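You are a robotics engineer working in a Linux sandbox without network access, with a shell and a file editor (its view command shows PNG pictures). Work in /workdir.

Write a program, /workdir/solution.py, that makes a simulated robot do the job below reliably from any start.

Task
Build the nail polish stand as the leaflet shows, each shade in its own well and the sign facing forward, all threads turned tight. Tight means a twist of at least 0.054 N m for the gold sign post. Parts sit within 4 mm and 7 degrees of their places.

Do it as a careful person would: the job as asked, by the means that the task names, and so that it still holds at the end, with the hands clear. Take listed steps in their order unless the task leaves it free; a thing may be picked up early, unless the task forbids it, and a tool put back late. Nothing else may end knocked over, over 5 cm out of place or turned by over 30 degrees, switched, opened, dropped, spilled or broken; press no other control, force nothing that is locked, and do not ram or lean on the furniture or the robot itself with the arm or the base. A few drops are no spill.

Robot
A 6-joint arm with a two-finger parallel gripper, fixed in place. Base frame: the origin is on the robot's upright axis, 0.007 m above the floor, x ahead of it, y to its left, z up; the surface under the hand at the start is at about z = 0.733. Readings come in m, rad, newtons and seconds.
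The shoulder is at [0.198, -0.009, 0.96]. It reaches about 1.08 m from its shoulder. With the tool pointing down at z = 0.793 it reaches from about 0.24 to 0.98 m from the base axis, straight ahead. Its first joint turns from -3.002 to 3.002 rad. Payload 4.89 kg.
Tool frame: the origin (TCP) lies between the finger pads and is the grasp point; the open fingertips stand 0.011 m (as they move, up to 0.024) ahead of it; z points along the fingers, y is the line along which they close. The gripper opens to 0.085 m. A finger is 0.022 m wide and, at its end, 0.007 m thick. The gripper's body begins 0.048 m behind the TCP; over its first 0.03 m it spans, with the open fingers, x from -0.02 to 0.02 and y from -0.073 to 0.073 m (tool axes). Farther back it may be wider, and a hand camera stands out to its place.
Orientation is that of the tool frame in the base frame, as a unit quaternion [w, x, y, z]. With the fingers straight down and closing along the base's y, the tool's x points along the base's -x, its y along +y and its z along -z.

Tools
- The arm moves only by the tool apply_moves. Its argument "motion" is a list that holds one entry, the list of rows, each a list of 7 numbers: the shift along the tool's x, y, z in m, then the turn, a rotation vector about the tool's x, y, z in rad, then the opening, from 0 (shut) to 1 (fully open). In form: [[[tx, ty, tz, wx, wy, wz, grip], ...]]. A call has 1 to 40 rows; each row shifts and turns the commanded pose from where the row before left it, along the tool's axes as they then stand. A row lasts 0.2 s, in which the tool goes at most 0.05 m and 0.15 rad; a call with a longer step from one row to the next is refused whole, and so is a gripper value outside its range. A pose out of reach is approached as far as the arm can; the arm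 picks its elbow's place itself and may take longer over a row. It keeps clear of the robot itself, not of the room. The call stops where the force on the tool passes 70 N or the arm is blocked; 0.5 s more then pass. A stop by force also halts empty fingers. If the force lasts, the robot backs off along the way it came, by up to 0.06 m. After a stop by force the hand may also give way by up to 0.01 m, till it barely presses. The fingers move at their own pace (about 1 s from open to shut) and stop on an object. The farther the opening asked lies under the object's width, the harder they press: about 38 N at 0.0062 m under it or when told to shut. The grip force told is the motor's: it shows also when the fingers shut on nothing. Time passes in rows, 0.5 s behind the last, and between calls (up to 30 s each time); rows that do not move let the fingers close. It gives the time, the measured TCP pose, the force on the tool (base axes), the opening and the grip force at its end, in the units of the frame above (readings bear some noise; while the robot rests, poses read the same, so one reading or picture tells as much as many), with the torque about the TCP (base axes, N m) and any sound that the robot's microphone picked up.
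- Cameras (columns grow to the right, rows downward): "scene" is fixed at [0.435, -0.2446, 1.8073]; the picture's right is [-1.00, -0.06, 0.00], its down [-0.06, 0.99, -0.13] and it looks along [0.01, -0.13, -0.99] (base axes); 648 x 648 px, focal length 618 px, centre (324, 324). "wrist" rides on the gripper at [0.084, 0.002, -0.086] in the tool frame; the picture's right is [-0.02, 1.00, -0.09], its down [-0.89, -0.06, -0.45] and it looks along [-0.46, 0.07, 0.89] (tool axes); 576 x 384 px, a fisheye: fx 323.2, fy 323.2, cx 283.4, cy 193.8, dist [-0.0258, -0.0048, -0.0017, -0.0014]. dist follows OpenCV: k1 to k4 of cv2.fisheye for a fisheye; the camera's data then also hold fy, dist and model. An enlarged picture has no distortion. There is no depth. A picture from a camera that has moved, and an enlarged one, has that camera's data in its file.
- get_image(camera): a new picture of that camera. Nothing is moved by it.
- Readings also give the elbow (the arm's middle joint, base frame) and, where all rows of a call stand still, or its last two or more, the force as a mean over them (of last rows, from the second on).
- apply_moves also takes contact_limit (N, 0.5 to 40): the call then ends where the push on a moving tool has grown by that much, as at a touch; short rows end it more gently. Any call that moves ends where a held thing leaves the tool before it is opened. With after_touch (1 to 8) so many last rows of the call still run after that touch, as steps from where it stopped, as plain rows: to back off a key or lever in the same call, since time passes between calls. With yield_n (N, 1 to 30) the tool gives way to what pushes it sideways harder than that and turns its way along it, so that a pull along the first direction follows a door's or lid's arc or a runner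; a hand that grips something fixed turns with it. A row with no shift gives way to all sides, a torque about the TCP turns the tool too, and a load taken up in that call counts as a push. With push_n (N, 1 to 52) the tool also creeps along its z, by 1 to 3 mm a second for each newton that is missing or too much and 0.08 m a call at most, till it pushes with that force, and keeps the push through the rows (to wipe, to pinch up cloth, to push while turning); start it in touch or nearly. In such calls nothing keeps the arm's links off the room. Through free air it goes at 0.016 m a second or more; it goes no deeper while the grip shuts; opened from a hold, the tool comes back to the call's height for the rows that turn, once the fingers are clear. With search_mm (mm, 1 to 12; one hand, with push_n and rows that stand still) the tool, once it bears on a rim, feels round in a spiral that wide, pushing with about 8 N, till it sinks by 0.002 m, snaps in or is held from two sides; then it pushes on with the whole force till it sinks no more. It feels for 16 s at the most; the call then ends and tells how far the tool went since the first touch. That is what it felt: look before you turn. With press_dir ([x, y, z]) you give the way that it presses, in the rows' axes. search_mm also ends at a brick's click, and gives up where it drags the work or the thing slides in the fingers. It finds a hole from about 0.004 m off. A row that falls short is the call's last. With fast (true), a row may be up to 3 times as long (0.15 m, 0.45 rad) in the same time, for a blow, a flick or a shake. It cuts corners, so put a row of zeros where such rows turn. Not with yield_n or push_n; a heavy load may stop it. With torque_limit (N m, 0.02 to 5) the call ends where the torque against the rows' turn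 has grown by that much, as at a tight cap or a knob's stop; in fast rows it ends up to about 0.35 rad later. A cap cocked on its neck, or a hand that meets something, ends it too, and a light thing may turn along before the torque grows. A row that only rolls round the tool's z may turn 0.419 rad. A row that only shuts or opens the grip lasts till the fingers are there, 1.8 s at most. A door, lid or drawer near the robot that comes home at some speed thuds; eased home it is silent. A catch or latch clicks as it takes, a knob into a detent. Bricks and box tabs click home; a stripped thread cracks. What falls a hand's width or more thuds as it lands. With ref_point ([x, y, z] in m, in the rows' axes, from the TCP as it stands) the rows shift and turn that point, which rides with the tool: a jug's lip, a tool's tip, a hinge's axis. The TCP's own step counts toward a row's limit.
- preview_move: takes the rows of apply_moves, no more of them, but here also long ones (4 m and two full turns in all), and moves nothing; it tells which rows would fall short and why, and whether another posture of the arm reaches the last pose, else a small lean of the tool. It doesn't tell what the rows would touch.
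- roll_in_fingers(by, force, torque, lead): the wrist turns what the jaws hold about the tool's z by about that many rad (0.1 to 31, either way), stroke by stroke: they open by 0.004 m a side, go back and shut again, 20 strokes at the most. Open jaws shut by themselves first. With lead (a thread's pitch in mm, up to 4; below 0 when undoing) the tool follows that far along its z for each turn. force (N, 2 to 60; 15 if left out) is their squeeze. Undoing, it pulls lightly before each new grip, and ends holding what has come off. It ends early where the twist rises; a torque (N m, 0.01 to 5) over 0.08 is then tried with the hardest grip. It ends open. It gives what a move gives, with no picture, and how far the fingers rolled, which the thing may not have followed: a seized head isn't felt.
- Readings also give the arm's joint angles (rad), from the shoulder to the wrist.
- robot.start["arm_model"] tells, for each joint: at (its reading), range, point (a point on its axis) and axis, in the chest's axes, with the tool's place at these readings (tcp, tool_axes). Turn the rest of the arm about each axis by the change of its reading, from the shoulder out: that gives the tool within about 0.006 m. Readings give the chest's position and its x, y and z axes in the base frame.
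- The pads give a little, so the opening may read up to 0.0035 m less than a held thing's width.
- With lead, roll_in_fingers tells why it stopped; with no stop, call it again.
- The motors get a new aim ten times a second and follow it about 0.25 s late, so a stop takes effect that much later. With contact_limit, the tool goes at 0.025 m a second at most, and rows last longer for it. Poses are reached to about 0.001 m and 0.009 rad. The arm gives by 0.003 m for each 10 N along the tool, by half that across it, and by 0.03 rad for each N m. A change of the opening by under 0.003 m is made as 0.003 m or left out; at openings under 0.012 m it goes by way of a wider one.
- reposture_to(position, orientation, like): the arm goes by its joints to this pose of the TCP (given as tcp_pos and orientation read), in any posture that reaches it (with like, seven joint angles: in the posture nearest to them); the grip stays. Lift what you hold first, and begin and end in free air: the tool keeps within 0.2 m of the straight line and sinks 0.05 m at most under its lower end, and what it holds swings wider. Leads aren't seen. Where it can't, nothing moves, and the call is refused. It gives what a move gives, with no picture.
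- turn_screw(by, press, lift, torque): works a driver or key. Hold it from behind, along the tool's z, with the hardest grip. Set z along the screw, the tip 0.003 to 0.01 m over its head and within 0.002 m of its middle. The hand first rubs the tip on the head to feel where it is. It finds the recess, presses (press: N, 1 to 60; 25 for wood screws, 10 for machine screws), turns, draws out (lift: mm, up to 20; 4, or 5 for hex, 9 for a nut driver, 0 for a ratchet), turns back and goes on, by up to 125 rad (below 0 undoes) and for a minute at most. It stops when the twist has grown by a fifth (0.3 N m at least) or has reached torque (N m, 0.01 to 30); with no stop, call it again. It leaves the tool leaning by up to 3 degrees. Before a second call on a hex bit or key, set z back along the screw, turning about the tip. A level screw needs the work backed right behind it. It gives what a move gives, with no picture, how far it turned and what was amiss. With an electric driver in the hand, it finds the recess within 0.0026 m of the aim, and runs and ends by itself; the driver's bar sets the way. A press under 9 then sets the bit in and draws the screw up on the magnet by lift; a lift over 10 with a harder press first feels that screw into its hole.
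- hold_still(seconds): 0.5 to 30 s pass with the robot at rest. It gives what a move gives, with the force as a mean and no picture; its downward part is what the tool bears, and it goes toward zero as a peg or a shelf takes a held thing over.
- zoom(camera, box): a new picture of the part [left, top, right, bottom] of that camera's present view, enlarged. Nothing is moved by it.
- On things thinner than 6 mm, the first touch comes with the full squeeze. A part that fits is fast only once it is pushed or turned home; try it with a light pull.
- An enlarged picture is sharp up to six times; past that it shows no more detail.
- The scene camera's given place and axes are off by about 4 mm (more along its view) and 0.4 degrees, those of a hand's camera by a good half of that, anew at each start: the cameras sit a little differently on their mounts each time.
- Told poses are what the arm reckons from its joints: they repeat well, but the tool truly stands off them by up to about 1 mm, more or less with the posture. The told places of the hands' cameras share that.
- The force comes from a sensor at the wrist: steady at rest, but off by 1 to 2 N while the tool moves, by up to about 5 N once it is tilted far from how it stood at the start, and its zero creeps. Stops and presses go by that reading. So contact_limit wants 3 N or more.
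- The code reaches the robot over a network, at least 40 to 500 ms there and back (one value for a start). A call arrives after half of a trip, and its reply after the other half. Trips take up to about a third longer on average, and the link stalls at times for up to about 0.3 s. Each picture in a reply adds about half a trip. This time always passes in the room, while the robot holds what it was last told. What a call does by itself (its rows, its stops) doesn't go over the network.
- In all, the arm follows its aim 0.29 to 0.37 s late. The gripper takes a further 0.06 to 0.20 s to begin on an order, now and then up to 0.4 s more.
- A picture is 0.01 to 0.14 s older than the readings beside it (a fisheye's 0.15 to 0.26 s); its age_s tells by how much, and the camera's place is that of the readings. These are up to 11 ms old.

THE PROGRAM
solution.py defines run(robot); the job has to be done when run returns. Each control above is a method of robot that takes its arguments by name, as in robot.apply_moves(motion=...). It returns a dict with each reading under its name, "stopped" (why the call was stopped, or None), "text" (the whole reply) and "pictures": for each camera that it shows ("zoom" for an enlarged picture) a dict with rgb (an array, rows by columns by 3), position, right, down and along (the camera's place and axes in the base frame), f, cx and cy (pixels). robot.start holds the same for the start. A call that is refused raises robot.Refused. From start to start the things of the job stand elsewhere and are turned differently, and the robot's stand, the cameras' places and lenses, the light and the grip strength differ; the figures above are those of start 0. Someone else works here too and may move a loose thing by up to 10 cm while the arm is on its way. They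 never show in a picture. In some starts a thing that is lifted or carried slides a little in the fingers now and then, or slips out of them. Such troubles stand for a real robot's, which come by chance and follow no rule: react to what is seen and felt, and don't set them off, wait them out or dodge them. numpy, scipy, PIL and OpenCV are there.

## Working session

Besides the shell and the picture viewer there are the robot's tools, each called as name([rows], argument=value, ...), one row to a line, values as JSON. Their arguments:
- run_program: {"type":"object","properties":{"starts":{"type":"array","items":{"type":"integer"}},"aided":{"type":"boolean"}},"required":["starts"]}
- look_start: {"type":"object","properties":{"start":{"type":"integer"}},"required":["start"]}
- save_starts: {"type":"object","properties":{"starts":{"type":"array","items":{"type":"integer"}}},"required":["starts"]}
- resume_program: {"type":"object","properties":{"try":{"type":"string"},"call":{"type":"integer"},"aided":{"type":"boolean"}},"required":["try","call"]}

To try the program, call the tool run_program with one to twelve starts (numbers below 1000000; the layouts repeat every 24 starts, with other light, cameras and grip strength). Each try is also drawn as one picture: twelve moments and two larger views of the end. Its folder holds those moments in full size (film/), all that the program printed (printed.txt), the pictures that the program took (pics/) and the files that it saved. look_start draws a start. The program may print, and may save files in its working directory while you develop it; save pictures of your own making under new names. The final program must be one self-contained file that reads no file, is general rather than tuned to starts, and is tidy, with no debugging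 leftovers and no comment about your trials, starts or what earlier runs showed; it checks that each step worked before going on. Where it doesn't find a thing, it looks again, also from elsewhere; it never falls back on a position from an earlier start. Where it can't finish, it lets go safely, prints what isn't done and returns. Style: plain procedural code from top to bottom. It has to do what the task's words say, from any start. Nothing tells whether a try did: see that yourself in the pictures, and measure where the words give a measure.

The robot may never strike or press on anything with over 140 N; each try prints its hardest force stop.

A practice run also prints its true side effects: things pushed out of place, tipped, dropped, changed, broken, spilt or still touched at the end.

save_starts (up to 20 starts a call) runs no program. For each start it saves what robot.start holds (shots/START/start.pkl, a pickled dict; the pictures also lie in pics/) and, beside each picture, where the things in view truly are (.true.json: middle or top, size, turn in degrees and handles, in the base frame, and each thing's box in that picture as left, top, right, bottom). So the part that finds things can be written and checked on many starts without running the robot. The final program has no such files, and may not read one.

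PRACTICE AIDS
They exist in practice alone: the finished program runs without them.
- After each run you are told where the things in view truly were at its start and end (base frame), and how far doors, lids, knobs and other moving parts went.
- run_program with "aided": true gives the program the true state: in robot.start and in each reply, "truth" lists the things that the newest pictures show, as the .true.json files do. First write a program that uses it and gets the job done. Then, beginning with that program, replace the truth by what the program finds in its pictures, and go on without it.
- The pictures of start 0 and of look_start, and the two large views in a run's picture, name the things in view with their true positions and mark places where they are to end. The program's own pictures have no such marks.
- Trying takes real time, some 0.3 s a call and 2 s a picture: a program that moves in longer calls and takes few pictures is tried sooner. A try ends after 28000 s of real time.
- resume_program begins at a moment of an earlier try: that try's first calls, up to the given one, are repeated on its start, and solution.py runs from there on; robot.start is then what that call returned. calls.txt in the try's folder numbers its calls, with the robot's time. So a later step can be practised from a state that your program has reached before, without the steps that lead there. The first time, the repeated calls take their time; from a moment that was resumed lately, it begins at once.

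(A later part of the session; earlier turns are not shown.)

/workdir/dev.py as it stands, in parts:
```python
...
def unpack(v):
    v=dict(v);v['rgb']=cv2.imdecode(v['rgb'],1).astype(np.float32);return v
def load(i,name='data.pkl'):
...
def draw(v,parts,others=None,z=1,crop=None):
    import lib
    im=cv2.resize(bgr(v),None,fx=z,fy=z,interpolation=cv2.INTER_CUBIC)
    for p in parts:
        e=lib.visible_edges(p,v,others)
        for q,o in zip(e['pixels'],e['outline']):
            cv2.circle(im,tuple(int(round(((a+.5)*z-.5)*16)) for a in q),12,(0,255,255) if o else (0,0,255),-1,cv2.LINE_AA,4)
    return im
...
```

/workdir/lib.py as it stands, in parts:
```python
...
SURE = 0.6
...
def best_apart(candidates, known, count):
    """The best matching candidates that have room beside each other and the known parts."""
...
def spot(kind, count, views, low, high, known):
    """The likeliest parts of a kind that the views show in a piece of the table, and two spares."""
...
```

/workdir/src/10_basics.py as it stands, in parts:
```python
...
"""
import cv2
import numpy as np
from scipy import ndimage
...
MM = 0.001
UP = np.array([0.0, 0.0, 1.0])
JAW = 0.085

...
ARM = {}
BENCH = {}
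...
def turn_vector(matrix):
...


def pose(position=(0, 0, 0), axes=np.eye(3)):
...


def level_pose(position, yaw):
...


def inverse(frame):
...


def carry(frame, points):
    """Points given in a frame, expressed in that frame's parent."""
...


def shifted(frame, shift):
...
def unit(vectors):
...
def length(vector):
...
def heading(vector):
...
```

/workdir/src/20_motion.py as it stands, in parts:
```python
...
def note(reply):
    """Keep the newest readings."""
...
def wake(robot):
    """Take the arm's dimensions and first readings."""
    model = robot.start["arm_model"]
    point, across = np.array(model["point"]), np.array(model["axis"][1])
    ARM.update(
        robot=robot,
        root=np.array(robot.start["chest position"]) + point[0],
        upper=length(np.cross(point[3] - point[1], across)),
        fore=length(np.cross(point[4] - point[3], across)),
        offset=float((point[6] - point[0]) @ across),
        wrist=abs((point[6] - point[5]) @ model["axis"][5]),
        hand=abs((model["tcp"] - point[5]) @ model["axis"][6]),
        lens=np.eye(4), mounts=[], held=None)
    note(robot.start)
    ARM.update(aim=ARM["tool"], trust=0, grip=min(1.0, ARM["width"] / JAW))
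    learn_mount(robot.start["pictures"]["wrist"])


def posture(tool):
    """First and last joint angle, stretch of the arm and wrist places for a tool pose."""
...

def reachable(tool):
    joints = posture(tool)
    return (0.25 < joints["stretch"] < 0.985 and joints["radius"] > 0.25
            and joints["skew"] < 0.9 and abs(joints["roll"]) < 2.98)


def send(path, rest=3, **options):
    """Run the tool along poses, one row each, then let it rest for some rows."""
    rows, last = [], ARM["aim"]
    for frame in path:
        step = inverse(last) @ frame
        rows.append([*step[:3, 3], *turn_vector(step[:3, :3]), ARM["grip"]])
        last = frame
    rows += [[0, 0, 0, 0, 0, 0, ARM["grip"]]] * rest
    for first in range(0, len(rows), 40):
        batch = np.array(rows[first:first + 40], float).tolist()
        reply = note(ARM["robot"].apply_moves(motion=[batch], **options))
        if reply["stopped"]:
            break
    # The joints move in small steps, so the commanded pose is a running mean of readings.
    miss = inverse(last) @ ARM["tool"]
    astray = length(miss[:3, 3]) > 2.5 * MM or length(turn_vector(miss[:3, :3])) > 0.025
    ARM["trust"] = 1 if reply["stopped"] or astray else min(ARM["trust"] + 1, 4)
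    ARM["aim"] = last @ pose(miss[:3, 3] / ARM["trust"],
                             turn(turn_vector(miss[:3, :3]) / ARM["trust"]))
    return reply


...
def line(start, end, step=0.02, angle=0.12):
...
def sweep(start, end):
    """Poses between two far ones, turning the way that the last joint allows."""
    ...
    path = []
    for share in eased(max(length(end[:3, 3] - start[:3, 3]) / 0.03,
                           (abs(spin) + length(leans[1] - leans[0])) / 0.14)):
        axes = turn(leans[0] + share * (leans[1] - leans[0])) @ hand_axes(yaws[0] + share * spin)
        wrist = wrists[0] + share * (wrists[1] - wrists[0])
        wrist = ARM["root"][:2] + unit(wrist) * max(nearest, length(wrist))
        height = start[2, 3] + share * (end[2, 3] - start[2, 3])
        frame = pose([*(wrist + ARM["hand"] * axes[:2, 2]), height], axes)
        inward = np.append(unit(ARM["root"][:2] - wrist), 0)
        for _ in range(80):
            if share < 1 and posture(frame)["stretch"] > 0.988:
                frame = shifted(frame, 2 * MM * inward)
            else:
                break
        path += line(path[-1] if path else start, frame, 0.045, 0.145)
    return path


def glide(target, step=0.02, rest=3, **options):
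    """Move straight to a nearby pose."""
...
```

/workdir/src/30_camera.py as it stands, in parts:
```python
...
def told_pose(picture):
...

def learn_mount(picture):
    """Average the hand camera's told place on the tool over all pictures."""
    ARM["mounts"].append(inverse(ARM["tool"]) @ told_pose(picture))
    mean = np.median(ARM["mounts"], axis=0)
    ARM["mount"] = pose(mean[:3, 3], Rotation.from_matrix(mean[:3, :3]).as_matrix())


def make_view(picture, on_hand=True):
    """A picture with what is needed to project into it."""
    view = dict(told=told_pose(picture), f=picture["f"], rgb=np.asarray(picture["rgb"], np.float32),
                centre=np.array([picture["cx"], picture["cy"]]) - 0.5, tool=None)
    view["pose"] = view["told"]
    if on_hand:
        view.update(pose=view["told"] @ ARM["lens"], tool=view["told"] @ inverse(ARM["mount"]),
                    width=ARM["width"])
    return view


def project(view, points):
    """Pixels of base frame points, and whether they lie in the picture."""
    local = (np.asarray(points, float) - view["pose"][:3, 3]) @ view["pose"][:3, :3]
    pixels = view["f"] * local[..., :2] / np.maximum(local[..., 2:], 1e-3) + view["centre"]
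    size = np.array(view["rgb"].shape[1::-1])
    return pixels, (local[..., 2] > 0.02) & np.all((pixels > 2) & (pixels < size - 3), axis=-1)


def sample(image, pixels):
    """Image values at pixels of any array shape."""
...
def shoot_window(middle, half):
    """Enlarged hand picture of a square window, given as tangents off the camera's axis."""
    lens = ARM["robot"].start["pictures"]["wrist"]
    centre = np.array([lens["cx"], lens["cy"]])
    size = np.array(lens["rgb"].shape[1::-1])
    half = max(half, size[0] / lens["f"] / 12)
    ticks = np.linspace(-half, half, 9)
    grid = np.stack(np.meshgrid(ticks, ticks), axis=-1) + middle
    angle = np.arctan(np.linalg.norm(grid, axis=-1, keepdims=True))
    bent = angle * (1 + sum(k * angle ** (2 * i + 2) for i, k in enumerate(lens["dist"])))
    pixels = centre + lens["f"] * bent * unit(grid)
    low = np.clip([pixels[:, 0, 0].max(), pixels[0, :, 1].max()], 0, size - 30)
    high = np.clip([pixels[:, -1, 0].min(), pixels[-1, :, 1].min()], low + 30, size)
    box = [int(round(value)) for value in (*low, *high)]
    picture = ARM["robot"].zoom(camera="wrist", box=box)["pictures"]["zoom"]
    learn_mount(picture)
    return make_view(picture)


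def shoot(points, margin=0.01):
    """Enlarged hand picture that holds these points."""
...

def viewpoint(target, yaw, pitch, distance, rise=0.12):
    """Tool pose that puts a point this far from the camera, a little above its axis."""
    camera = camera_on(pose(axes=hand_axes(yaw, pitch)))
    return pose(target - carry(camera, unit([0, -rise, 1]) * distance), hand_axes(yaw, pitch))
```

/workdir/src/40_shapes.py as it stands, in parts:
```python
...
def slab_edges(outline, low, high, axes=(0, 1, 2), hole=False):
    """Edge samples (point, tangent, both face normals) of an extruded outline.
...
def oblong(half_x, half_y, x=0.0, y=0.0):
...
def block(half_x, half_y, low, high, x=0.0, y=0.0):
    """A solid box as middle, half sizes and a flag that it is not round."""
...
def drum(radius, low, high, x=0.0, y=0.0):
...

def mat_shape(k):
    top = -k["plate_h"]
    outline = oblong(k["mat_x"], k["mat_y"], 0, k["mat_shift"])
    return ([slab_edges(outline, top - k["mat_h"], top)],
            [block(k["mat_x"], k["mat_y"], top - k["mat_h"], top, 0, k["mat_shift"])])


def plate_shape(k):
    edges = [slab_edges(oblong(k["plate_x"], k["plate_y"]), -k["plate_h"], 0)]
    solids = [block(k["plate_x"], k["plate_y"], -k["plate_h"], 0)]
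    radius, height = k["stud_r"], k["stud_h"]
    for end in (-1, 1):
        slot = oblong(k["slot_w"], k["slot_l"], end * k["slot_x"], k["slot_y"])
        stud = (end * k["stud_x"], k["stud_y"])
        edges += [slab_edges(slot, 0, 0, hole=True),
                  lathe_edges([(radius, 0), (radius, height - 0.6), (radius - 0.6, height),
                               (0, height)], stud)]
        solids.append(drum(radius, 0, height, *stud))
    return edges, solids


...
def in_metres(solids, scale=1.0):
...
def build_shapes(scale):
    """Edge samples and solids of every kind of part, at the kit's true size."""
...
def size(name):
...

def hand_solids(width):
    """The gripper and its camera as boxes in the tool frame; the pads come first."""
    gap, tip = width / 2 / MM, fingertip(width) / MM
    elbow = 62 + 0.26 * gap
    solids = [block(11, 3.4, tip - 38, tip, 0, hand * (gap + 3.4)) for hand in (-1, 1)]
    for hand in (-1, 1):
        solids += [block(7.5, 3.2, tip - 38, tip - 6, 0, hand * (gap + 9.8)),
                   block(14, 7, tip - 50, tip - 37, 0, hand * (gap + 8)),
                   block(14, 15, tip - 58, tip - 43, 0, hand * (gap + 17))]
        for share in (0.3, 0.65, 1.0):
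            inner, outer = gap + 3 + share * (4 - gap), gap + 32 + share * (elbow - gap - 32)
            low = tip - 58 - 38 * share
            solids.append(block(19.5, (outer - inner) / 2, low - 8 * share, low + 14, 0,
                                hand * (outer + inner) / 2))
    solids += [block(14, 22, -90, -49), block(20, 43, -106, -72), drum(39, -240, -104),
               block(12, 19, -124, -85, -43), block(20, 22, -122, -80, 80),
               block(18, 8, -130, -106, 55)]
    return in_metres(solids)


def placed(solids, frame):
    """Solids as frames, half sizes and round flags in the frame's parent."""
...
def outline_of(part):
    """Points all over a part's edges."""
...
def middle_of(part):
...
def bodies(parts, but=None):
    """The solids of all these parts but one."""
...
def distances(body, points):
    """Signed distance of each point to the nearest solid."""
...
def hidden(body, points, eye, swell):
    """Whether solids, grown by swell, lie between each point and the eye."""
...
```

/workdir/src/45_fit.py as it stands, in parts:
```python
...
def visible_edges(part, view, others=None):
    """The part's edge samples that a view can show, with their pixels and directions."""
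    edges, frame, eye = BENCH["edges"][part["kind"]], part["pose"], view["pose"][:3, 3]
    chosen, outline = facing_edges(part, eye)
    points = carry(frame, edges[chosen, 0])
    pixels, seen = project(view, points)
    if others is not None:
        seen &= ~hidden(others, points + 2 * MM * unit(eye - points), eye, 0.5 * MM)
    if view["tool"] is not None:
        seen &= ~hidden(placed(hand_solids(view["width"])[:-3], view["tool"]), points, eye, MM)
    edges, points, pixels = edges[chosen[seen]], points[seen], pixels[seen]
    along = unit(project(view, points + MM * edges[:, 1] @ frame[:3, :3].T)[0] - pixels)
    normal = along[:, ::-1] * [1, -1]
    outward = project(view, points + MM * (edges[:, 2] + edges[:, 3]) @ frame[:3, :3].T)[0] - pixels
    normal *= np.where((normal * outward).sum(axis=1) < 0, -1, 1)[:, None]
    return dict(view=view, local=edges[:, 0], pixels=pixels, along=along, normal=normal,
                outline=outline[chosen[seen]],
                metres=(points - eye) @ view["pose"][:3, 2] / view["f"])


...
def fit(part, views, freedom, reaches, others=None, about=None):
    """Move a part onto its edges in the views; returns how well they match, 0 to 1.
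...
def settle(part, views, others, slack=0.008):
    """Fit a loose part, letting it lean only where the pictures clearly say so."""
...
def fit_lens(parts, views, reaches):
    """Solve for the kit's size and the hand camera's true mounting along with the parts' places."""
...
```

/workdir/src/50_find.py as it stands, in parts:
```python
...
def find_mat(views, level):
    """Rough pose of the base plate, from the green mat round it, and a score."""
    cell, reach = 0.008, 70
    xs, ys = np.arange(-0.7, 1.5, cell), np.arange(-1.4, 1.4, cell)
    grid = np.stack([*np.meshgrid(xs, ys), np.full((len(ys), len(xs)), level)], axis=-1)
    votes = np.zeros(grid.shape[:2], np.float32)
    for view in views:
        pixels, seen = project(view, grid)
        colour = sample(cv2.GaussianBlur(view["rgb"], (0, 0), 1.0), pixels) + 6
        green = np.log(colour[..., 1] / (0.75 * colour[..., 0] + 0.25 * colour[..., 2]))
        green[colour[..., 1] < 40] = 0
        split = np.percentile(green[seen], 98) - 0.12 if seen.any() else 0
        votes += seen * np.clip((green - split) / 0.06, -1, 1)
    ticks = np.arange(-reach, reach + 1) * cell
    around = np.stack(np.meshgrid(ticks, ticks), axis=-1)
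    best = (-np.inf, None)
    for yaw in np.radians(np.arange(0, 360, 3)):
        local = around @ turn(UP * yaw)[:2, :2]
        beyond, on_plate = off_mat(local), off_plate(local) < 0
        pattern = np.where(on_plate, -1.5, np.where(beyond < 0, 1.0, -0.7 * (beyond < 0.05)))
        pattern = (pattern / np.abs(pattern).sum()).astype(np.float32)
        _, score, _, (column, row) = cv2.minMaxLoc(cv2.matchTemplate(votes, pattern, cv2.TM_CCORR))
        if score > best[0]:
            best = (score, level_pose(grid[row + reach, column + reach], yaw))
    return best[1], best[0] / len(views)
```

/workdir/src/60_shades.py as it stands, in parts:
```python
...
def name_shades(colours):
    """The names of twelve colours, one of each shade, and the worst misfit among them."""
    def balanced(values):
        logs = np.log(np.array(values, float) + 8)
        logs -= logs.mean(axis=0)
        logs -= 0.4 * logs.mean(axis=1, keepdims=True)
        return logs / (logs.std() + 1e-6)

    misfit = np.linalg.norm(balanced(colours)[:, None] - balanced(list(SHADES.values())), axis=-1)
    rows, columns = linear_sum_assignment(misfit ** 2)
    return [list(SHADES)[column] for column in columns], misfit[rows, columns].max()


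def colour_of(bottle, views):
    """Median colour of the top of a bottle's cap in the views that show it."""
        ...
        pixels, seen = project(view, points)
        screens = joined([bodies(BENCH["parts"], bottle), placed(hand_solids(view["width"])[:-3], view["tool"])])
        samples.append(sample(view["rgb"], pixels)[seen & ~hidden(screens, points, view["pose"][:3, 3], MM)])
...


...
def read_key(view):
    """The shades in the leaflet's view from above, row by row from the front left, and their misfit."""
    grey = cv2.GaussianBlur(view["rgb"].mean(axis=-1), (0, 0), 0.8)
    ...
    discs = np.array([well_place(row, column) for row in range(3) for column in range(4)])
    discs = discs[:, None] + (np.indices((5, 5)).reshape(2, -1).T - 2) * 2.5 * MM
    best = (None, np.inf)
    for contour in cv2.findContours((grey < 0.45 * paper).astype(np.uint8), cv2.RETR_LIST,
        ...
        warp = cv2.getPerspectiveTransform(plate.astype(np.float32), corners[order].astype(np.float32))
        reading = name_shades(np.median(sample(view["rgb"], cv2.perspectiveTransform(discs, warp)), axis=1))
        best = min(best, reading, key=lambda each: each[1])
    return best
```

View /workdir/tmp/a.png

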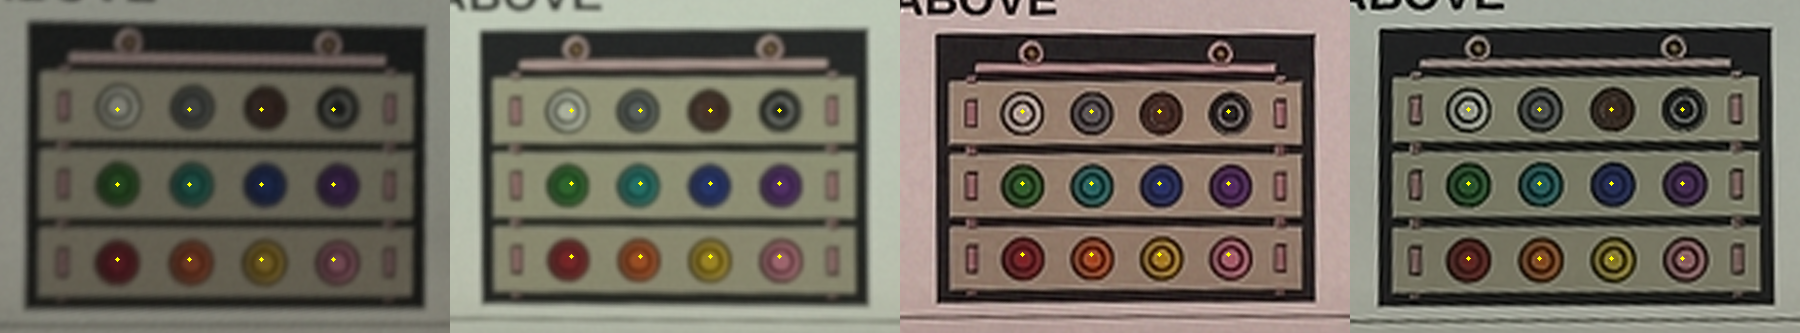

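```bash
cd /workdir && python3 - <<'E'
p='/workdir/src/60_shades.py';s=open(p).read()
s=s.replace('and the worst misfit among them','and their mean misfit').replace('misfit[rows, columns].max()','misfit[rows, columns].mean()')
s=s.replace('''row by row from the front left, and their misfit."""''','''row by row from the front left.

    Returns their misfit, their names and the pixels of the panel's corners."""''')
s=s.replace('(np.indices((5, 5)).reshape(2, -1).T - 2) * 2.5 * MM','(np.indices((9, 9)).reshape(2, -1).T - 4) * 2 * MM')
s=s.replace('best = (None, np.inf)','best = (np.inf, None, None)')
s=s.replace('''        reading = name_shades(np.median(sample(view["rgb"], cv2.perspectiveTransform(discs, warp)), axis=1))
        best = min(best, reading, key=lambda each: each[1])
''','''        names, misfit = name_shades(np.median(sample(view["rgb"], cv2.perspectiveTransform(discs, warp)), axis=1))
        if misfit < best[0]:
            best = (misfit, names, corners)
''')
s=s.replace('placed(hand_solids(view["width"])[:-3], view["tool"])','view["hand"]')
open(p,'w').write(s)

p='/workdir/src/45_fit.py';s=open(p).read()
s=s.replace('''    if view["tool"] is not None:
        seen &= ~hidden(placed(hand_solids(view["width"])[:-3], view["tool"]), points, eye, MM)
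''','''    seen &= ~hidden(view["hand"], points, eye, MM)
''')
open(p,'w').write(s)

p='/workdir/src/30_camera.py';s=open(p).read()
a=s.index('def make_view');b=s.index('def project')
s=s[:a]+'''def make_view(picture):
    """A picture with what is needed to project into it."""
    return dict(pose=told_pose(picture), f=picture["f"], rgb=np.asarray(picture["rgb"], np.float32),
                centre=np.array([picture["cx"], picture["cy"]]) - 0.5)


'''+s[b:]
s=s.replace('lens = ARM["robot"].start["pictures"]["wrist"]','lens = ARM["fisheye"]')
s=s.replace('''    learn_mount(picture)
    return make_view(picture)
''','''    learn_mount(picture)
    told = told_pose(picture)
    tool = told @ inverse(ARM["mount"])
    return dict(make_view(picture), told=told, pose=told @ ARM["lens"], tool=tool,
                hand=placed(gripper_solids(ARM["width"]), tool))
''')
open(p,'w').write(s)

p='/workdir/src/40_shapes.py';s=open(p).read()
s=s.replace('''def hand_solids(width):
    """The gripper and its camera as boxes in the tool frame; the pads come first."""''','''def gripper_solids(width):
    """The gripper as boxes in the tool frame; the pads come first."""''')
s=s.replace('''block(20, 43, -106, -72), drum(39, -240, -104),
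               block(12, 19, -124, -85, -43), block(20, 22, -122, -80, 80),
               block(18, 8, -130, -106, 55)]
    return in_metres(solids)
''','''block(20, 43, -106, -72), drum(39, -240, -104)]
    return in_metres(solids)


@lru_cache(maxsize=None)
def hand_points(millimetres):
    """Points along the edges of the gripper and its camera at an opening, in the tool frame."""
    x, y, z = ARM["mount"][:3, 3] / MM
    extras = in_metres([block(12, 19, -124, -85, -43), block(20, 22, z - 36, z + 6, x, y),
                        block(18, 8, -130, -106, 55)])
    points = []
    for solid in np.concatenate([gripper_solids(millimetres * MM), extras]):
        spacing = 4 * MM + 0.07 * abs(solid[2])
        ticks = [np.linspace(-1, 1, 2 + int(2 * half / spacing)) for half in solid[3:6]]
        lattice = np.stack(np.meshgrid(*ticks), axis=-1).reshape(-1, 3)
        lattice = lattice[(np.abs(lattice) == 1).sum(axis=1) > 1]
        if solid[6]:
            lattice[:, :2] = unit(lattice[:, :2])
        points.append(solid[:3] + lattice * solid[3:6])
    return np.concatenate(points)
''')
a=s.index('def mat_shape');b=s.index('def plate_shape')
s=s[:a]+'''def mat_shape(k):
    """The mat in the frame of the plate on it, with its holders and the table under it."""
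    top, table = -k["plate_h"], -k["plate_h"] - k["mat_h"]
    solids = [block(k["mat_x"], k["mat_y"], table, top, 0, k["mat_shift"]), block(900, 600, table - 60, table)]
    solids += [block(46, 3.1, top, top + 8, 224.5, y + edge) for y in (49.5, 104.5) for edge in (-6.9, 6.9)]
    solids += [drum(2.5, top, top + 12, x, y) for x, y in ((-311, 100.5), (-191, 100.5), (349.5, 104.5), (349.5, 49.5))]
    return [slab_edges(oblong(k["mat_x"], k["mat_y"], 0, k["mat_shift"]), table, top)], solids


'''+s[b:]
open(p,'w').write(s)

p='/workdir/src/10_basics.py';s=open(p).read()
s=s.replace('import cv2\n','from functools import lru_cache\n\nimport cv2\n')
open(p,'w').write(s)

p='/workdir/src/20_motion.py';s=open(p).read()
s=s.replace('lens=np.eye(4), mounts=[], held=None)','fisheye=robot.start["pictures"]["wrist"], lens=np.eye(4), mounts=[], held=None)').replace('learn_mount(robot.start["pictures"]["wrist"])','learn_mount(ARM["fisheye"])')
a=s.index('def reachable');b=s.index('def send')
s=s[:a]+'''def reachable(tool):
    """Whether the arm can take a pose with room to spare, clear of its own camera mast."""
    joints = posture(tool)
    mast = -1.89 if joints["radius"] > 0.47 else -1.83 if joints["links"][0, 2] < 1.35 else -1.45
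    return (0.25 < joints["stretch"] < 0.985 and joints["radius"] > 0.27 and joints["waist"] > mast
            and joints["skew"] < 0.9 and abs(joints["roll"]) < 2.98)


def drawn_in(tool):
    """A pose moved toward the robot as far as the arm's length demands."""
    inward = np.append(unit(ARM["root"][:2] - tool[:2, 3]), 0)
    for _ in range(100):
        if posture(tool)["stretch"] < 0.985:
            break
        tool = shifted(tool, 2 * MM * inward)
    return tool


'''+s[b:]
a=s.index('        inward = np.append(unit(ARM["root"][:2] - wrist), 0)');b=s.index('    return path')
s=s[:a]+'''        path += line(path[-1] if path else start, drawn_in(frame), 0.045, 0.145)
'''+s[b:]
open(p,'w').write(s)
p='/workdir/dev.py';s=open(p).read()
s=s.replace("v=dict(v);v['rgb']=cv2.imdecode(v['rgb'],1).astype(np.float32);return v","import lib\n    v=dict(v);v['rgb']=cv2.imdecode(v['rgb'],1).astype(np.float32)\n    if 'hand' not in v: v['hand']=lib.placed(lib.gripper_solids(v['width']),v['tool'])\n    return v")
open(p,'w').write(s)
E
cat > src/65_travel.py <<'E'


# ------------------------------------------------------- moving over the bench

def load_points(width=None):
    """Points on the hand and on what it holds, in the tool frame."""
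    points = hand_points(round((ARM["width"] if width is None else width) / MM))
    if ARM["held"] is None:
        return points
    return np.concatenate([points, outline_of(dict(ARM["held"], pose=ARM["hold"]))])


def room(points, obstacles, enough=0.04):
    """The least distance from these points to the obstacles, counted up to enough."""
    frames, halves, _ = obstacles
    extents = np.einsum("nij,nj->ni", np.abs(frames[:, :3, :3]), halves) + enough
    low, high = frames[:, :3, 3] - extents, frames[:, :3, 3] + extents
    near = np.all((low < points.max(axis=0)) & (high > points.min(axis=0)), axis=1)
    if not near.any():
        return enough
    points = points[points[:, 2] < high[near, 2].max()]
    return min(enough, distances([column[near] for column in obstacles], points).min())


def loose_parts():
    return [part for part in BENCH["parts"] if not part.get("built") and part is not ARM["held"]]


def skyline():
    """Height of the tallest loose part, wherever it may have been moved."""
    return max([outline_of(part)[:, 2].max() for part in loose_parts()] + [BENCH["mat"][2, 3] + BENCH["unseen"]])


def fly(target, rest=4):
    """Go to a pose by the lowest way that clears everything."""
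    start, points, obstacles = ARM["aim"], load_points(), bodies(BENCH["parts"], ARM["held"])
    lowest = [carry(frame, points)[:, 2].min() for frame in (start, target)]
    far = length((target - start)[:2, 3]) > 0.03 or length(turn_vector(start[:3, :3].T @ target[:3, :3])) > 0.3
    for level in (skyline() + 0.02 if far else min(lowest)) + np.arange(0, 0.3, 0.015):
        raised = [drawn_in(shifted(frame, UP * max(0, level - low))) for frame, low in zip((start, target), lowest)]
        path = sweep(*raised)
        if all(room(carry(frame, points), obstacles, 0.025) > (0.024 if far else 0.008) for frame in path):
            break
    reply = send(line(start, raised[0]) + path + line(raised[1], target), rest)
    if reply["stopped"] or length((ARM["tool"] - target)[:3, 3]) > 0.01:
        raise RuntimeError("the arm was held up on its way")


def look_at(target, yaw, pitch, distance):
    """Bring the camera to the nearest possible viewpoint; yaw counts from the plate's rear."""
    points, obstacles, floor = load_points(), bodies(BENCH["parts"], ARM["held"]), skyline() + 0.03
    changes = [(turned, tipped) for turned in np.arange(-3, 3.1, 0.25) for tipped in np.arange(-0.8, 0.8, 0.1)
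               if -0.5 < pitch + tipped < 0.45]
    for turned, tipped in sorted(changes, key=lambda change: 0.5 * abs(change[0]) + abs(change[1])):
        for farther in (0, 0.05, 0.1):
            tool = viewpoint(target, heading(BENCH["mat"][:3, 1]) + yaw + turned, pitch + tipped, distance + farther)
            hand = carry(tool, points)
            if (reachable(tool) and hand[:, 2].min() > floor and room(hand, obstacles) > 0.03
                    and carry(inverse(BENCH["mat"]), hand)[:, 1].max() < 0.36):
                fly(tool)
                return True
    return False


def overviews(stations):
    """Wide pictures of places on the table, given as x, y, yaw and pitch."""
    return [shoot_window(np.array([0, -0.17]), 0.5) for x, y, yaw, pitch in stations
            if look_at(carry(BENCH["mat"], [x, y, 0]), yaw, pitch, 0.42)]


def close_views(part, yaws=(-1.6, 0, 1.6)):
    """Pictures of a part from several sides."""
    return [shoot(outline_of(part), 0.02) for yaw in yaws if look_at(middle_of(part), yaw, -0.05, 0.27)]
E
sed -i 's/def viewpoint(target, yaw, pitch, distance, rise=0.12):/def viewpoint(target, yaw, pitch, distance):/; s/unit(\[0, -rise, 1\])/unit([0, -0.2, 1])/' src/30_camera.py
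cat > src/70_survey.py <<'E'


# ---------------------------------------------------------------- taking stock

STOCK = dict(rail=3, post=2, side=2, bottle=12, sign=1)
TABLE = np.array([[-0.56, -0.33], [0.56, 0.28]])


def find_plate():
    """Find the base plate and calibrate the hand camera on it; returns the views of it."""
    build_shapes(0.965)
    level = SURFACE + size("plate_h") + size("mat_h")
    home = shifted(ARM["aim"], UP * (level + 0.35 - ARM["aim"][2, 3]))
    ARM["grip"] = 1.0
    glide(home)
    rough = [make_view(ARM["robot"].start["pictures"]["scene"])]
    for angle in (0, 0.6, -0.3, 1.2):
        frame = find_mat(rough, level)
        plate = dict(kind="plate", name="base plate", pose=frame, built=True)
        BENCH.update(mat=frame, plate=plate, parts=[plate], unseen=0.2)
        views = [shoot(outline_of(plate), 0.03)
                 for yaw, pitch in ((0, 0.25), (0, -0.3), (1.4, -0.2), (2.3, 0.2), (-1.2, -0.2), (-2.3, 0.2))
                 if look_at(frame[:3, 3], yaw, pitch, 0.36)]
        turned = dict(plate, pose=frame @ level_pose([0, 0, 0], np.pi))
        for part in (plate, turned):
            part["match"] = fit(part, views, [0.05, 0.05, 0.02, 0, 0, 0.2], [0.03, 0.02, 0.012])
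        fit_lens([plate], views, [0.012, 0.008, 0.004, 0.002])
        for part in (plate, turned):
            part["match"] = fit(part, views, [0.01, 0.01, 0.01, 0, 0, 0.05], [0.006, 0.003, 0.002])
        plate.update(max(plate, turned, key=lambda part: part["match"]))
        if plate["match"] > SURE:
            BENCH.update(mat=plate["pose"], parts=[plate, dict(kind="mat", pose=plate["pose"], built=True)])
            return views
        pivot = level_pose(ARM["root"], angle) @ pose(-ARM["root"])
        fly(pivot @ home if reachable(pivot @ home) else home)
        rough = [shoot_window(np.array([0, -0.1]), 1.0),
                 make_view(ARM["robot"].get_image(camera="scene")["pictures"]["scene"])]
        ARM["lens"] = np.eye(4)
        build_shapes(0.965)
    raise RuntimeError("the base plate was not found")


def read_leaflet():
    """The shades as the leaflet orders them, row by row from the front left."""
    for x, y in ((0.05, 0.33), (0.2, 0.35), (-0.12, 0.35), (0.05, 0.45), (-0.3, 0.35), (0.35, 0.35)):
        for view in overviews([(x, y, 0, -0.3)]):
            misfit, _, corners = read_key(view)
            if misfit < 0.9:
                tangents = (corners - view["centre"]) / view["f"]
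                misfit, names, _ = read_key(shoot_window(tangents.mean(axis=0), 0.8 * np.ptp(tangents, axis=0).max()))
                if misfit < 0.5:
                    return names
    raise RuntimeError("the leaflet could not be read")


def gather(kind, count, views, corners):
    """Parts of a kind in a piece of the table; doubtful ones get a closer look."""
    chosen = spot(kind, count, views, *corners, BENCH["parts"])
    for part in chosen:
        if part["match"] < SURE and sum(each["match"] > SURE for each in chosen) < count:
            closer = close_views(part)
            views += closer
            settle(part, closer, bodies(BENCH["parts"]))
    return [part for part in best_apart(chosen, BENCH["parts"], count) if part["match"] > 0.5]


def sweep_stations(turned=0.0):
    """Viewpoints from which the whole table is seen from several sides."""
    xs = (0.4, 0.2, 0.0, -0.2, -0.38)
    return ([(x, -0.13, turned, 0.15) for x in xs] + [(x, 0.1, turned, -0.2) for x in xs[::-1]]
            + [(x, -0.08, turned - 1.4, -0.1) for x in xs] + [(x, 0.12, turned - 1.9, 0) for x in xs[::-1]]
            + [(x, 0.12, turned + 1.9, 0) for x in xs] + [(x, -0.08, turned + 1.4, -0.1) for x in xs[::-1]])


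def take_stock(views):
    """Find every part of the kit and name the bottles' shades."""
    for turned in (0.0, 0.6, -0.6):
        views += overviews(sweep_stations(turned))
        missing = []
        for kind, count in STOCK.items():
            count -= len(parts_of(kind))
            found = gather(kind, count, views, TABLE) if count else []
            BENCH["parts"] += [dict(part, name=kind) for part in found]
            missing += [kind] * (count - len(found))
            if found and kind in ("rail", "sign"):
                fit_lens([part for part in BENCH["parts"] if part["kind"] != "mat"], views, [0.005, 0.003, 0.002])
                BENCH["mat"] = parts_of("mat")[0]["pose"] = BENCH["plate"]["pose"]
        if not missing:
            bottles = parts_of("bottle")
            for bottle, shade in zip(bottles, name_shades([colour_of(bottle, views) for bottle in bottles])[0]):
                bottle.update(name=shade + " bottle", colour=colour_of(bottle, views))
            BENCH["unseen"] = 0.02
            return
    raise RuntimeError("not found: " + ", ".join(missing))


def parts_of(kind):
    return [part for part in BENCH["parts"] if part["kind"] == kind]
E
sed -i 's/^JAW = 0.085/JAW = 0.085\nSURFACE = 0.733/' src/10_basics.py
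python3 - <<'E'
p='/workdir/src/50_find.py';s=open(p).read()
s=s.replace('from the green mat round it, and a score.','from the green mat round it.').replace('return best[1], best[0] / len(views)','return best[1]')
open(p,'w').write(s)
E
cat > exp/hook.py <<'E'


# ---- dev only
import pickle, time, os, glob, traceback, copy
np.set_printoptions(suppress=True,linewidth=200,precision=4)
DEV=dict(n=0,nv=0,log=None)
def log(*a):
    if DEV['log'] is None: DEV['log']=open('log.txt','a')
    print('[%d %.0fs]'%(DEV['n'],ARM['reply']['time_s']),*a,file=DEV['log'],flush=True)
class Proxy:
    def __init__(s,r): s.r=r;s.start=r.start;s.Refused=r.Refused
    def __getattr__(s,k):
        f=getattr(s.r,k)
        def g(**kw):
            DEV['n']+=1;r=f(**kw)
            if k not in('zoom','get_image','preview_move') and (r['stopped'] or 'reach' in r['text'] or k!='apply_moves' or 'search_mm' in kw):
                log(k,{a:b for a,b in kw.items() if a!='motion'},'|'.join(l for l in r['text'].split('\n') if not l.startswith(('time_s','tcp_pos','orient','joint','elbow','chest','grasp_f'))))
            return r
        return g
def pack(v):
    v=dict(v);v['rgb']=cv2.imencode('.jpg',v['rgb'].astype(np.uint8),[cv2.IMWRITE_JPEG_QUALITY,98,cv2.IMWRITE_JPEG_SAMPLING_FACTOR,cv2.IMWRITE_JPEG_SAMPLING_FACTOR_444])[1];return v
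def state(): return ({k:v for k,v in ARM.items() if k!='robot'},{k:v for k,v in BENCH.items() if k not in('edges','solids')})
def save(tag):
    log('SAVE',tag);pickle.dump(state()+(dict(DEV,log=None),),open('state_%d.pkl'%DEV['n'],'wb'))
def restore(robot,path):
    a,b,d=pickle.load(open(path,'rb'));ARM.update(a);BENCH.update(b);DEV.update(d);ARM['robot']=robot;build_shapes(BENCH['scale']);note(robot.start)
_sw=shoot_window
def shoot_window(m,h):
    v=_sw(m,h);os.makedirs('views',exist_ok=True)
    pickle.dump(dict(pack(v),parts=copy.deepcopy(BENCH.get('parts')),scale=BENCH['scale']),open('views/%d.pkl'%DEV['n'],'wb'));v['n']=DEV['n'];return v
def loc(p): return (carry(inverse(BENCH['plate']['pose']),p['pose'][:3,3])*1000).round(1)
def six(F): return np.r_[(F[:3,3]*1000).round(2),(turn_vector(F[:3,:3])*1000).round(1)]
E
cat > exp/e1.py <<'E'
def run(robot):
    robot=Proxy(robot);wake(robot);t=time.time()
    V=find_plate();log('plate',BENCH['plate']['match'],time.time()-t)
    BENCH['order']=read_leaflet();log(BENCH['order'])
    take_stock(V);log(time.time()-t,BENCH['scale'],six(ARM['lens']))
    for p in BENCH['parts'][2:]: log(p['name'],round(p['match'],2),loc(p),middle_of(p))
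    save('stock')
E
./build.sh exp/hook.py exp/e1.py; cat runs/011_start4/calls.txt | head -5; df -h /workdir | tail -1
```

```text
1 0.1 s preview_move
2 0.2 s preview_move
3 0.3 s preview_move
4 0.4 s preview_move
5 0.5 s preview_move
/dev/vda        252G  2.0G   80G   3% /
```

run_program(starts=[0,17])

```text
start 0: the program ran to its end; ended at 207 s after 82 calls; force stops 0; side effects: none; picture: runs/012_start0/film.png
truly, at the start (base frame, m): pink stepped side middle [0.247, -0.529, 0.796], turned -75.0 degrees; pink stepped side middle [0.273, -0.571, 0.796], turned -70.0 degrees; cream bottle rail middle [0.199, -0.35, 0.754], turned 19.0 degrees; cream bottle rail middle [0.207, -0.41, 0.754], turned 20.0 degrees; cream bottle rail middle [0.211, -0.472, 0.754], turned -161.0 degrees; red nail polish middle [0.396, -0.285, 0.781], turned -175.0 degrees; orange nail polish middle [0.844, -0.289, 0.769], turned 8.0 degrees; yellow nail polish middle [0.467, -0.251, 0.781], turned 84.0 degrees; pink nail polish middle [0.693, -0.288, 0.781], turned -172.0 degrees; green nail polish middle [0.847, -0.378, 0.781], turned -120.0 degrees; teal nail polish middle [0.508, -0.277, 0.781], turned 3.0 degrees; blue nail polish middle [0.814, -0.394, 0.781], turned 96.0 degrees; purple nail polish middle [0.338, -0.302, 0.781], turned -162.0 degrees; white nail polish middle [0.755, -0.383, 0.781], turned 161.0 degrees; grey nail polish middle [0.626, -0.214, 0.781], turned 138.0 degrees; brown nail polish middle [0.749, -0.187, 0.781], turned -100.0 degrees
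truly, at the end (base frame, m): pink stepped side middle [0.247, -0.529, 0.796], turned -75.0 degrees; pink stepped side middle [0.273, -0.571, 0.796], turned -70.0 degrees; cream bottle rail middle [0.199, -0.35, 0.754], turned 19.0 degrees; cream bottle rail middle [0.207, -0.41, 0.754], turned 20.0 degrees; cream bottle rail middle [0.211, -0.472, 0.754], turned -161.0 degrees; red nail polish middle [0.396, -0.285, 0.781], turned -175.0 degrees; orange nail polish middle [0.844, -0.289, 0.769], turned 8.0 degrees; yellow nail polish middle [0.467, -0.251, 0.781], turned 84.0 degrees; pink nail polish middle [0.693, -0.288, 0.781], turned -172.0 degrees; green nail polish middle [0.847, -0.378, 0.781], turned -120.0 degrees; teal nail polish middle [0.508, -0.277, 0.781], turned 3.0 degrees; blue nail polish middle [0.814, -0.394, 0.781], turned 96.0 degrees; purple nail polish middle [0.338, -0.302, 0.781], turned -162.0 degrees; white nail polish middle [0.755, -0.383, 0.781], turned 161.0 degrees; grey nail polish middle [0.626, -0.214, 0.781], turned 138.0 degrees; brown nail polish middle [0.749, -0.187, 0.781], turned -100.0 degrees

start 17: the program ran to its end; ended at 176 s after 76 calls; force stops 0; side effects: none; picture: runs/012_start17/film.png
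truly, at the start (base frame, m): pink stepped side middle [0.233, -0.691, 0.807], turned -85.0 degrees; pink stepped side middle [0.244, -0.732, 0.807], turned -85.0 degrees; cream bottle rail middle [0.195, -0.453, 0.765], turned -10.0 degrees; cream bottle rail middle [0.174, -0.536, 0.765], turned -172.0 degrees; cream bottle rail middle [0.208, -0.619, 0.765], turned -7.0 degrees; red nail polish middle [0.673, -0.514, 0.792], turned -99.0 degrees; orange nail polish middle [0.622, -0.565, 0.792], turned 22.0 degrees; yellow nail polish middle [0.744, -0.413, 0.792], turned 155.0 degrees; pink nail polish middle [0.69, -0.598, 0.792], turned 100.0 degrees; green nail polish middle [0.607, -0.529, 0.792], turned -92.0 degrees; teal nail polish middle [0.512, -0.491, 0.792], turned -77.0 degrees; blue nail polish middle [0.821, -0.594, 0.792], turned -84.0 degrees; purple nail polish middle [0.385, -0.504, 0.792], turned -76.0 degrees; white nail polish middle [0.595, -0.445, 0.792], turned -8.0 degrees; grey nail polish middle [0.407, -0.449, 0.792], turned 67.0 degrees; brown nail polish middle [0.754, -0.487, 0.792], turned 61.0 degrees
truly, at the end (base frame, m): pink stepped side middle [0.233, -0.691, 0.807], turned -85.0 degrees; pink stepped side middle [0.244, -0.732, 0.807], turned -85.0 degrees; cream bottle rail middle [0.195, -0.453, 0.765], turned -10.0 degrees; cream bottle rail middle [0.174, -0.536, 0.765], turned -172.0 degrees; cream bottle rail middle [0.208, -0.619, 0.765], turned -7.0 degrees; red nail polish middle [0.673, -0.514, 0.792], turned -99.0 degrees; orange nail polish middle [0.622, -0.565, 0.792], turned 22.0 degrees; yellow nail polish middle [0.744, -0.413, 0.792], turned 155.0 degrees; pink nail polish middle [0.69, -0.598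, 0.792], turned 100.0 degrees; green nail polish middle [0.607, -0.529, 0.792], turned -92.0 degrees; teal nail polish middle [0.512, -0.491, 0.792], turned -77.0 degrees; blue nail polish middle [0.821, -0.594, 0.792], turned -84.0 degrees; purple nail polish middle [0.385, -0.504, 0.792], turned -76.0 degrees; white nail polish middle [0.595, -0.445, 0.792], turned -8.0 degrees; grey nail polish middle [0.407, -0.449, 0.792], turned 67.0 degrees; brown nail polish middle [0.754, -0.487, 0.792], turned 61.0 degrees
```

```bash
cd /workdir && d=$(ls -d runs/*_start0 | tail -1); cat $d/log.txt; tail -3 $d/calls.txt; d=$(ls -d runs/*_start17 | tail -1); grep -v bottle $d/log.txt; du -sh $d
```

```text
[13 32s] plate 0.8830581647162995 23.2050883769989
[16 39s] ['red', 'orange', 'yellow', 'pink', 'green', 'teal', 'blue', 'purple', 'white', 'grey', 'brown', 'black']
[82 207s] 177.02761840820312 0.9779733841007434 [-0.    0.9  -6.74  1.7   1.6  -0.7 ]
[82 207s] rail 0.69 [ 234.7 -156.3  -15.2] [ 0.1993 -0.3504  0.7546]
[82 207s] rail 0.68 [244.1 -97.1 -15.3] [ 0.2075 -0.4098  0.7545]
[82 207s] rail 0.68 [259.4 -36.4 -15.3] [ 0.2107 -0.4722  0.7544]
[82 207s] post 0.83 [321.4 117.  -15.6] [ 0.1962 -0.6371  0.8321]
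[82 207s] post 0.83 [335.4  58.7 -15.6] [ 0.1658 -0.5854  0.8322]
[82 207s] side 0.8 [241.   28.  -15.6] [ 0.2471 -0.5285  0.7963]
[82 207s] side 0.76 [228.2  75.7 -15.5] [ 0.2733 -0.5704  0.7963]
[82 207s] black bottle 0.82 [-145.9 -122.8  -15.6] [ 0.5731 -0.2712  0.7812]
[82 207s] white bottle 0.81 [-287.8   37.5  -14.4] [ 0.7556 -0.3831  0.7825]
[82 207s] red bottle 0.78 [  27.6 -161.1  -15.7] [ 0.3959 -0.2853  0.7811]
[82 207s] brown bottle 0.75 [-338.8 -151.8  -15.5] [ 0.7491 -0.1871  0.7814]
[82 207s] blue bottle 0.74 [-341.1   65.   -15.4] [ 0.8146 -0.3938  0.7815]
[82 207s] purple bottle 0.74 [  88.1 -161.8  -15.7] [ 0.3378 -0.3023  0.7811]
[82 207s] teal bottle 0.7 [ -82.5 -136.2  -16.2] [ 0.5085 -0.277   0.7807]
[82 207s] yellow bottle 0.7 [ -50.5 -173.3  -14.9] [ 0.467  -0.2509  0.7819]
[82 207s] green bottle 0.69 [-377.1   59.4  -15.7] [ 0.8474 -0.378   0.7811]
[82 207s] orange bottle 0.69 [-400.4  -26.7  -27.8] [ 0.8445 -0.2887  0.7691]
[82 207s] pink bottle 0.63 [-255.9  -71.4  -14.7] [ 0.6933 -0.2882  0.7821]
[82 207s] grey bottle 0.63 [-213.4 -161.8  -16.7] [ 0.6262 -0.2142  0.7802]
[82 207s] sign 0.75 [-83.6 190.3 -27.3] [ 0.6034 -0.5875  0.7606]
[82 207s] SAVE stock
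80 202.2 s zoom
81 207.1 s apply_moves
82 207.1 s zoom
[13 35s] plate 0.8774121937666802 24.35770058631897
[16 42s] ['red', 'orange', 'yellow', 'pink', 'green', 'teal', 'blue', 'purple', 'white', 'grey', 'brown', 'black']
[76 176s] 160.71848940849304 0.9829620657150547 [ 1.17 -1.63  1.39 -2.5   3.8  -1.5 ]
[76 176s] rail 0.87 [274.2 -97.5 -15.7] [ 0.1727 -0.537   0.7642]
[76 176s] rail 0.86 [ 245.7 -178.3  -15.7] [ 0.1938 -0.4541  0.7641]
[76 176s] rail 0.85 [247.2 -11.5 -15.5] [ 0.2073 -0.6203  0.7643]
[76 176s] post 0.83 [359.1  27.4 -15.6] [ 0.0994 -0.669   0.8426]
[76 176s] post 0.81 [359.6  83.7 -15.4] [ 0.1039 -0.7252  0.8427]
[76 176s] side 0.85 [228.6  62.2 -15.6] [ 0.2325 -0.692   0.8066]
[76 176s] side 0.83 [221.5 103.4 -15.4] [ 0.2432 -0.7325  0.8067]
[76 176s] sign 0.69 [-51.4 147.1 -16.3] [ 0.5176 -0.7784  0.7529]
[76 176s] SAVE stock
23M	runs/012_start17
```

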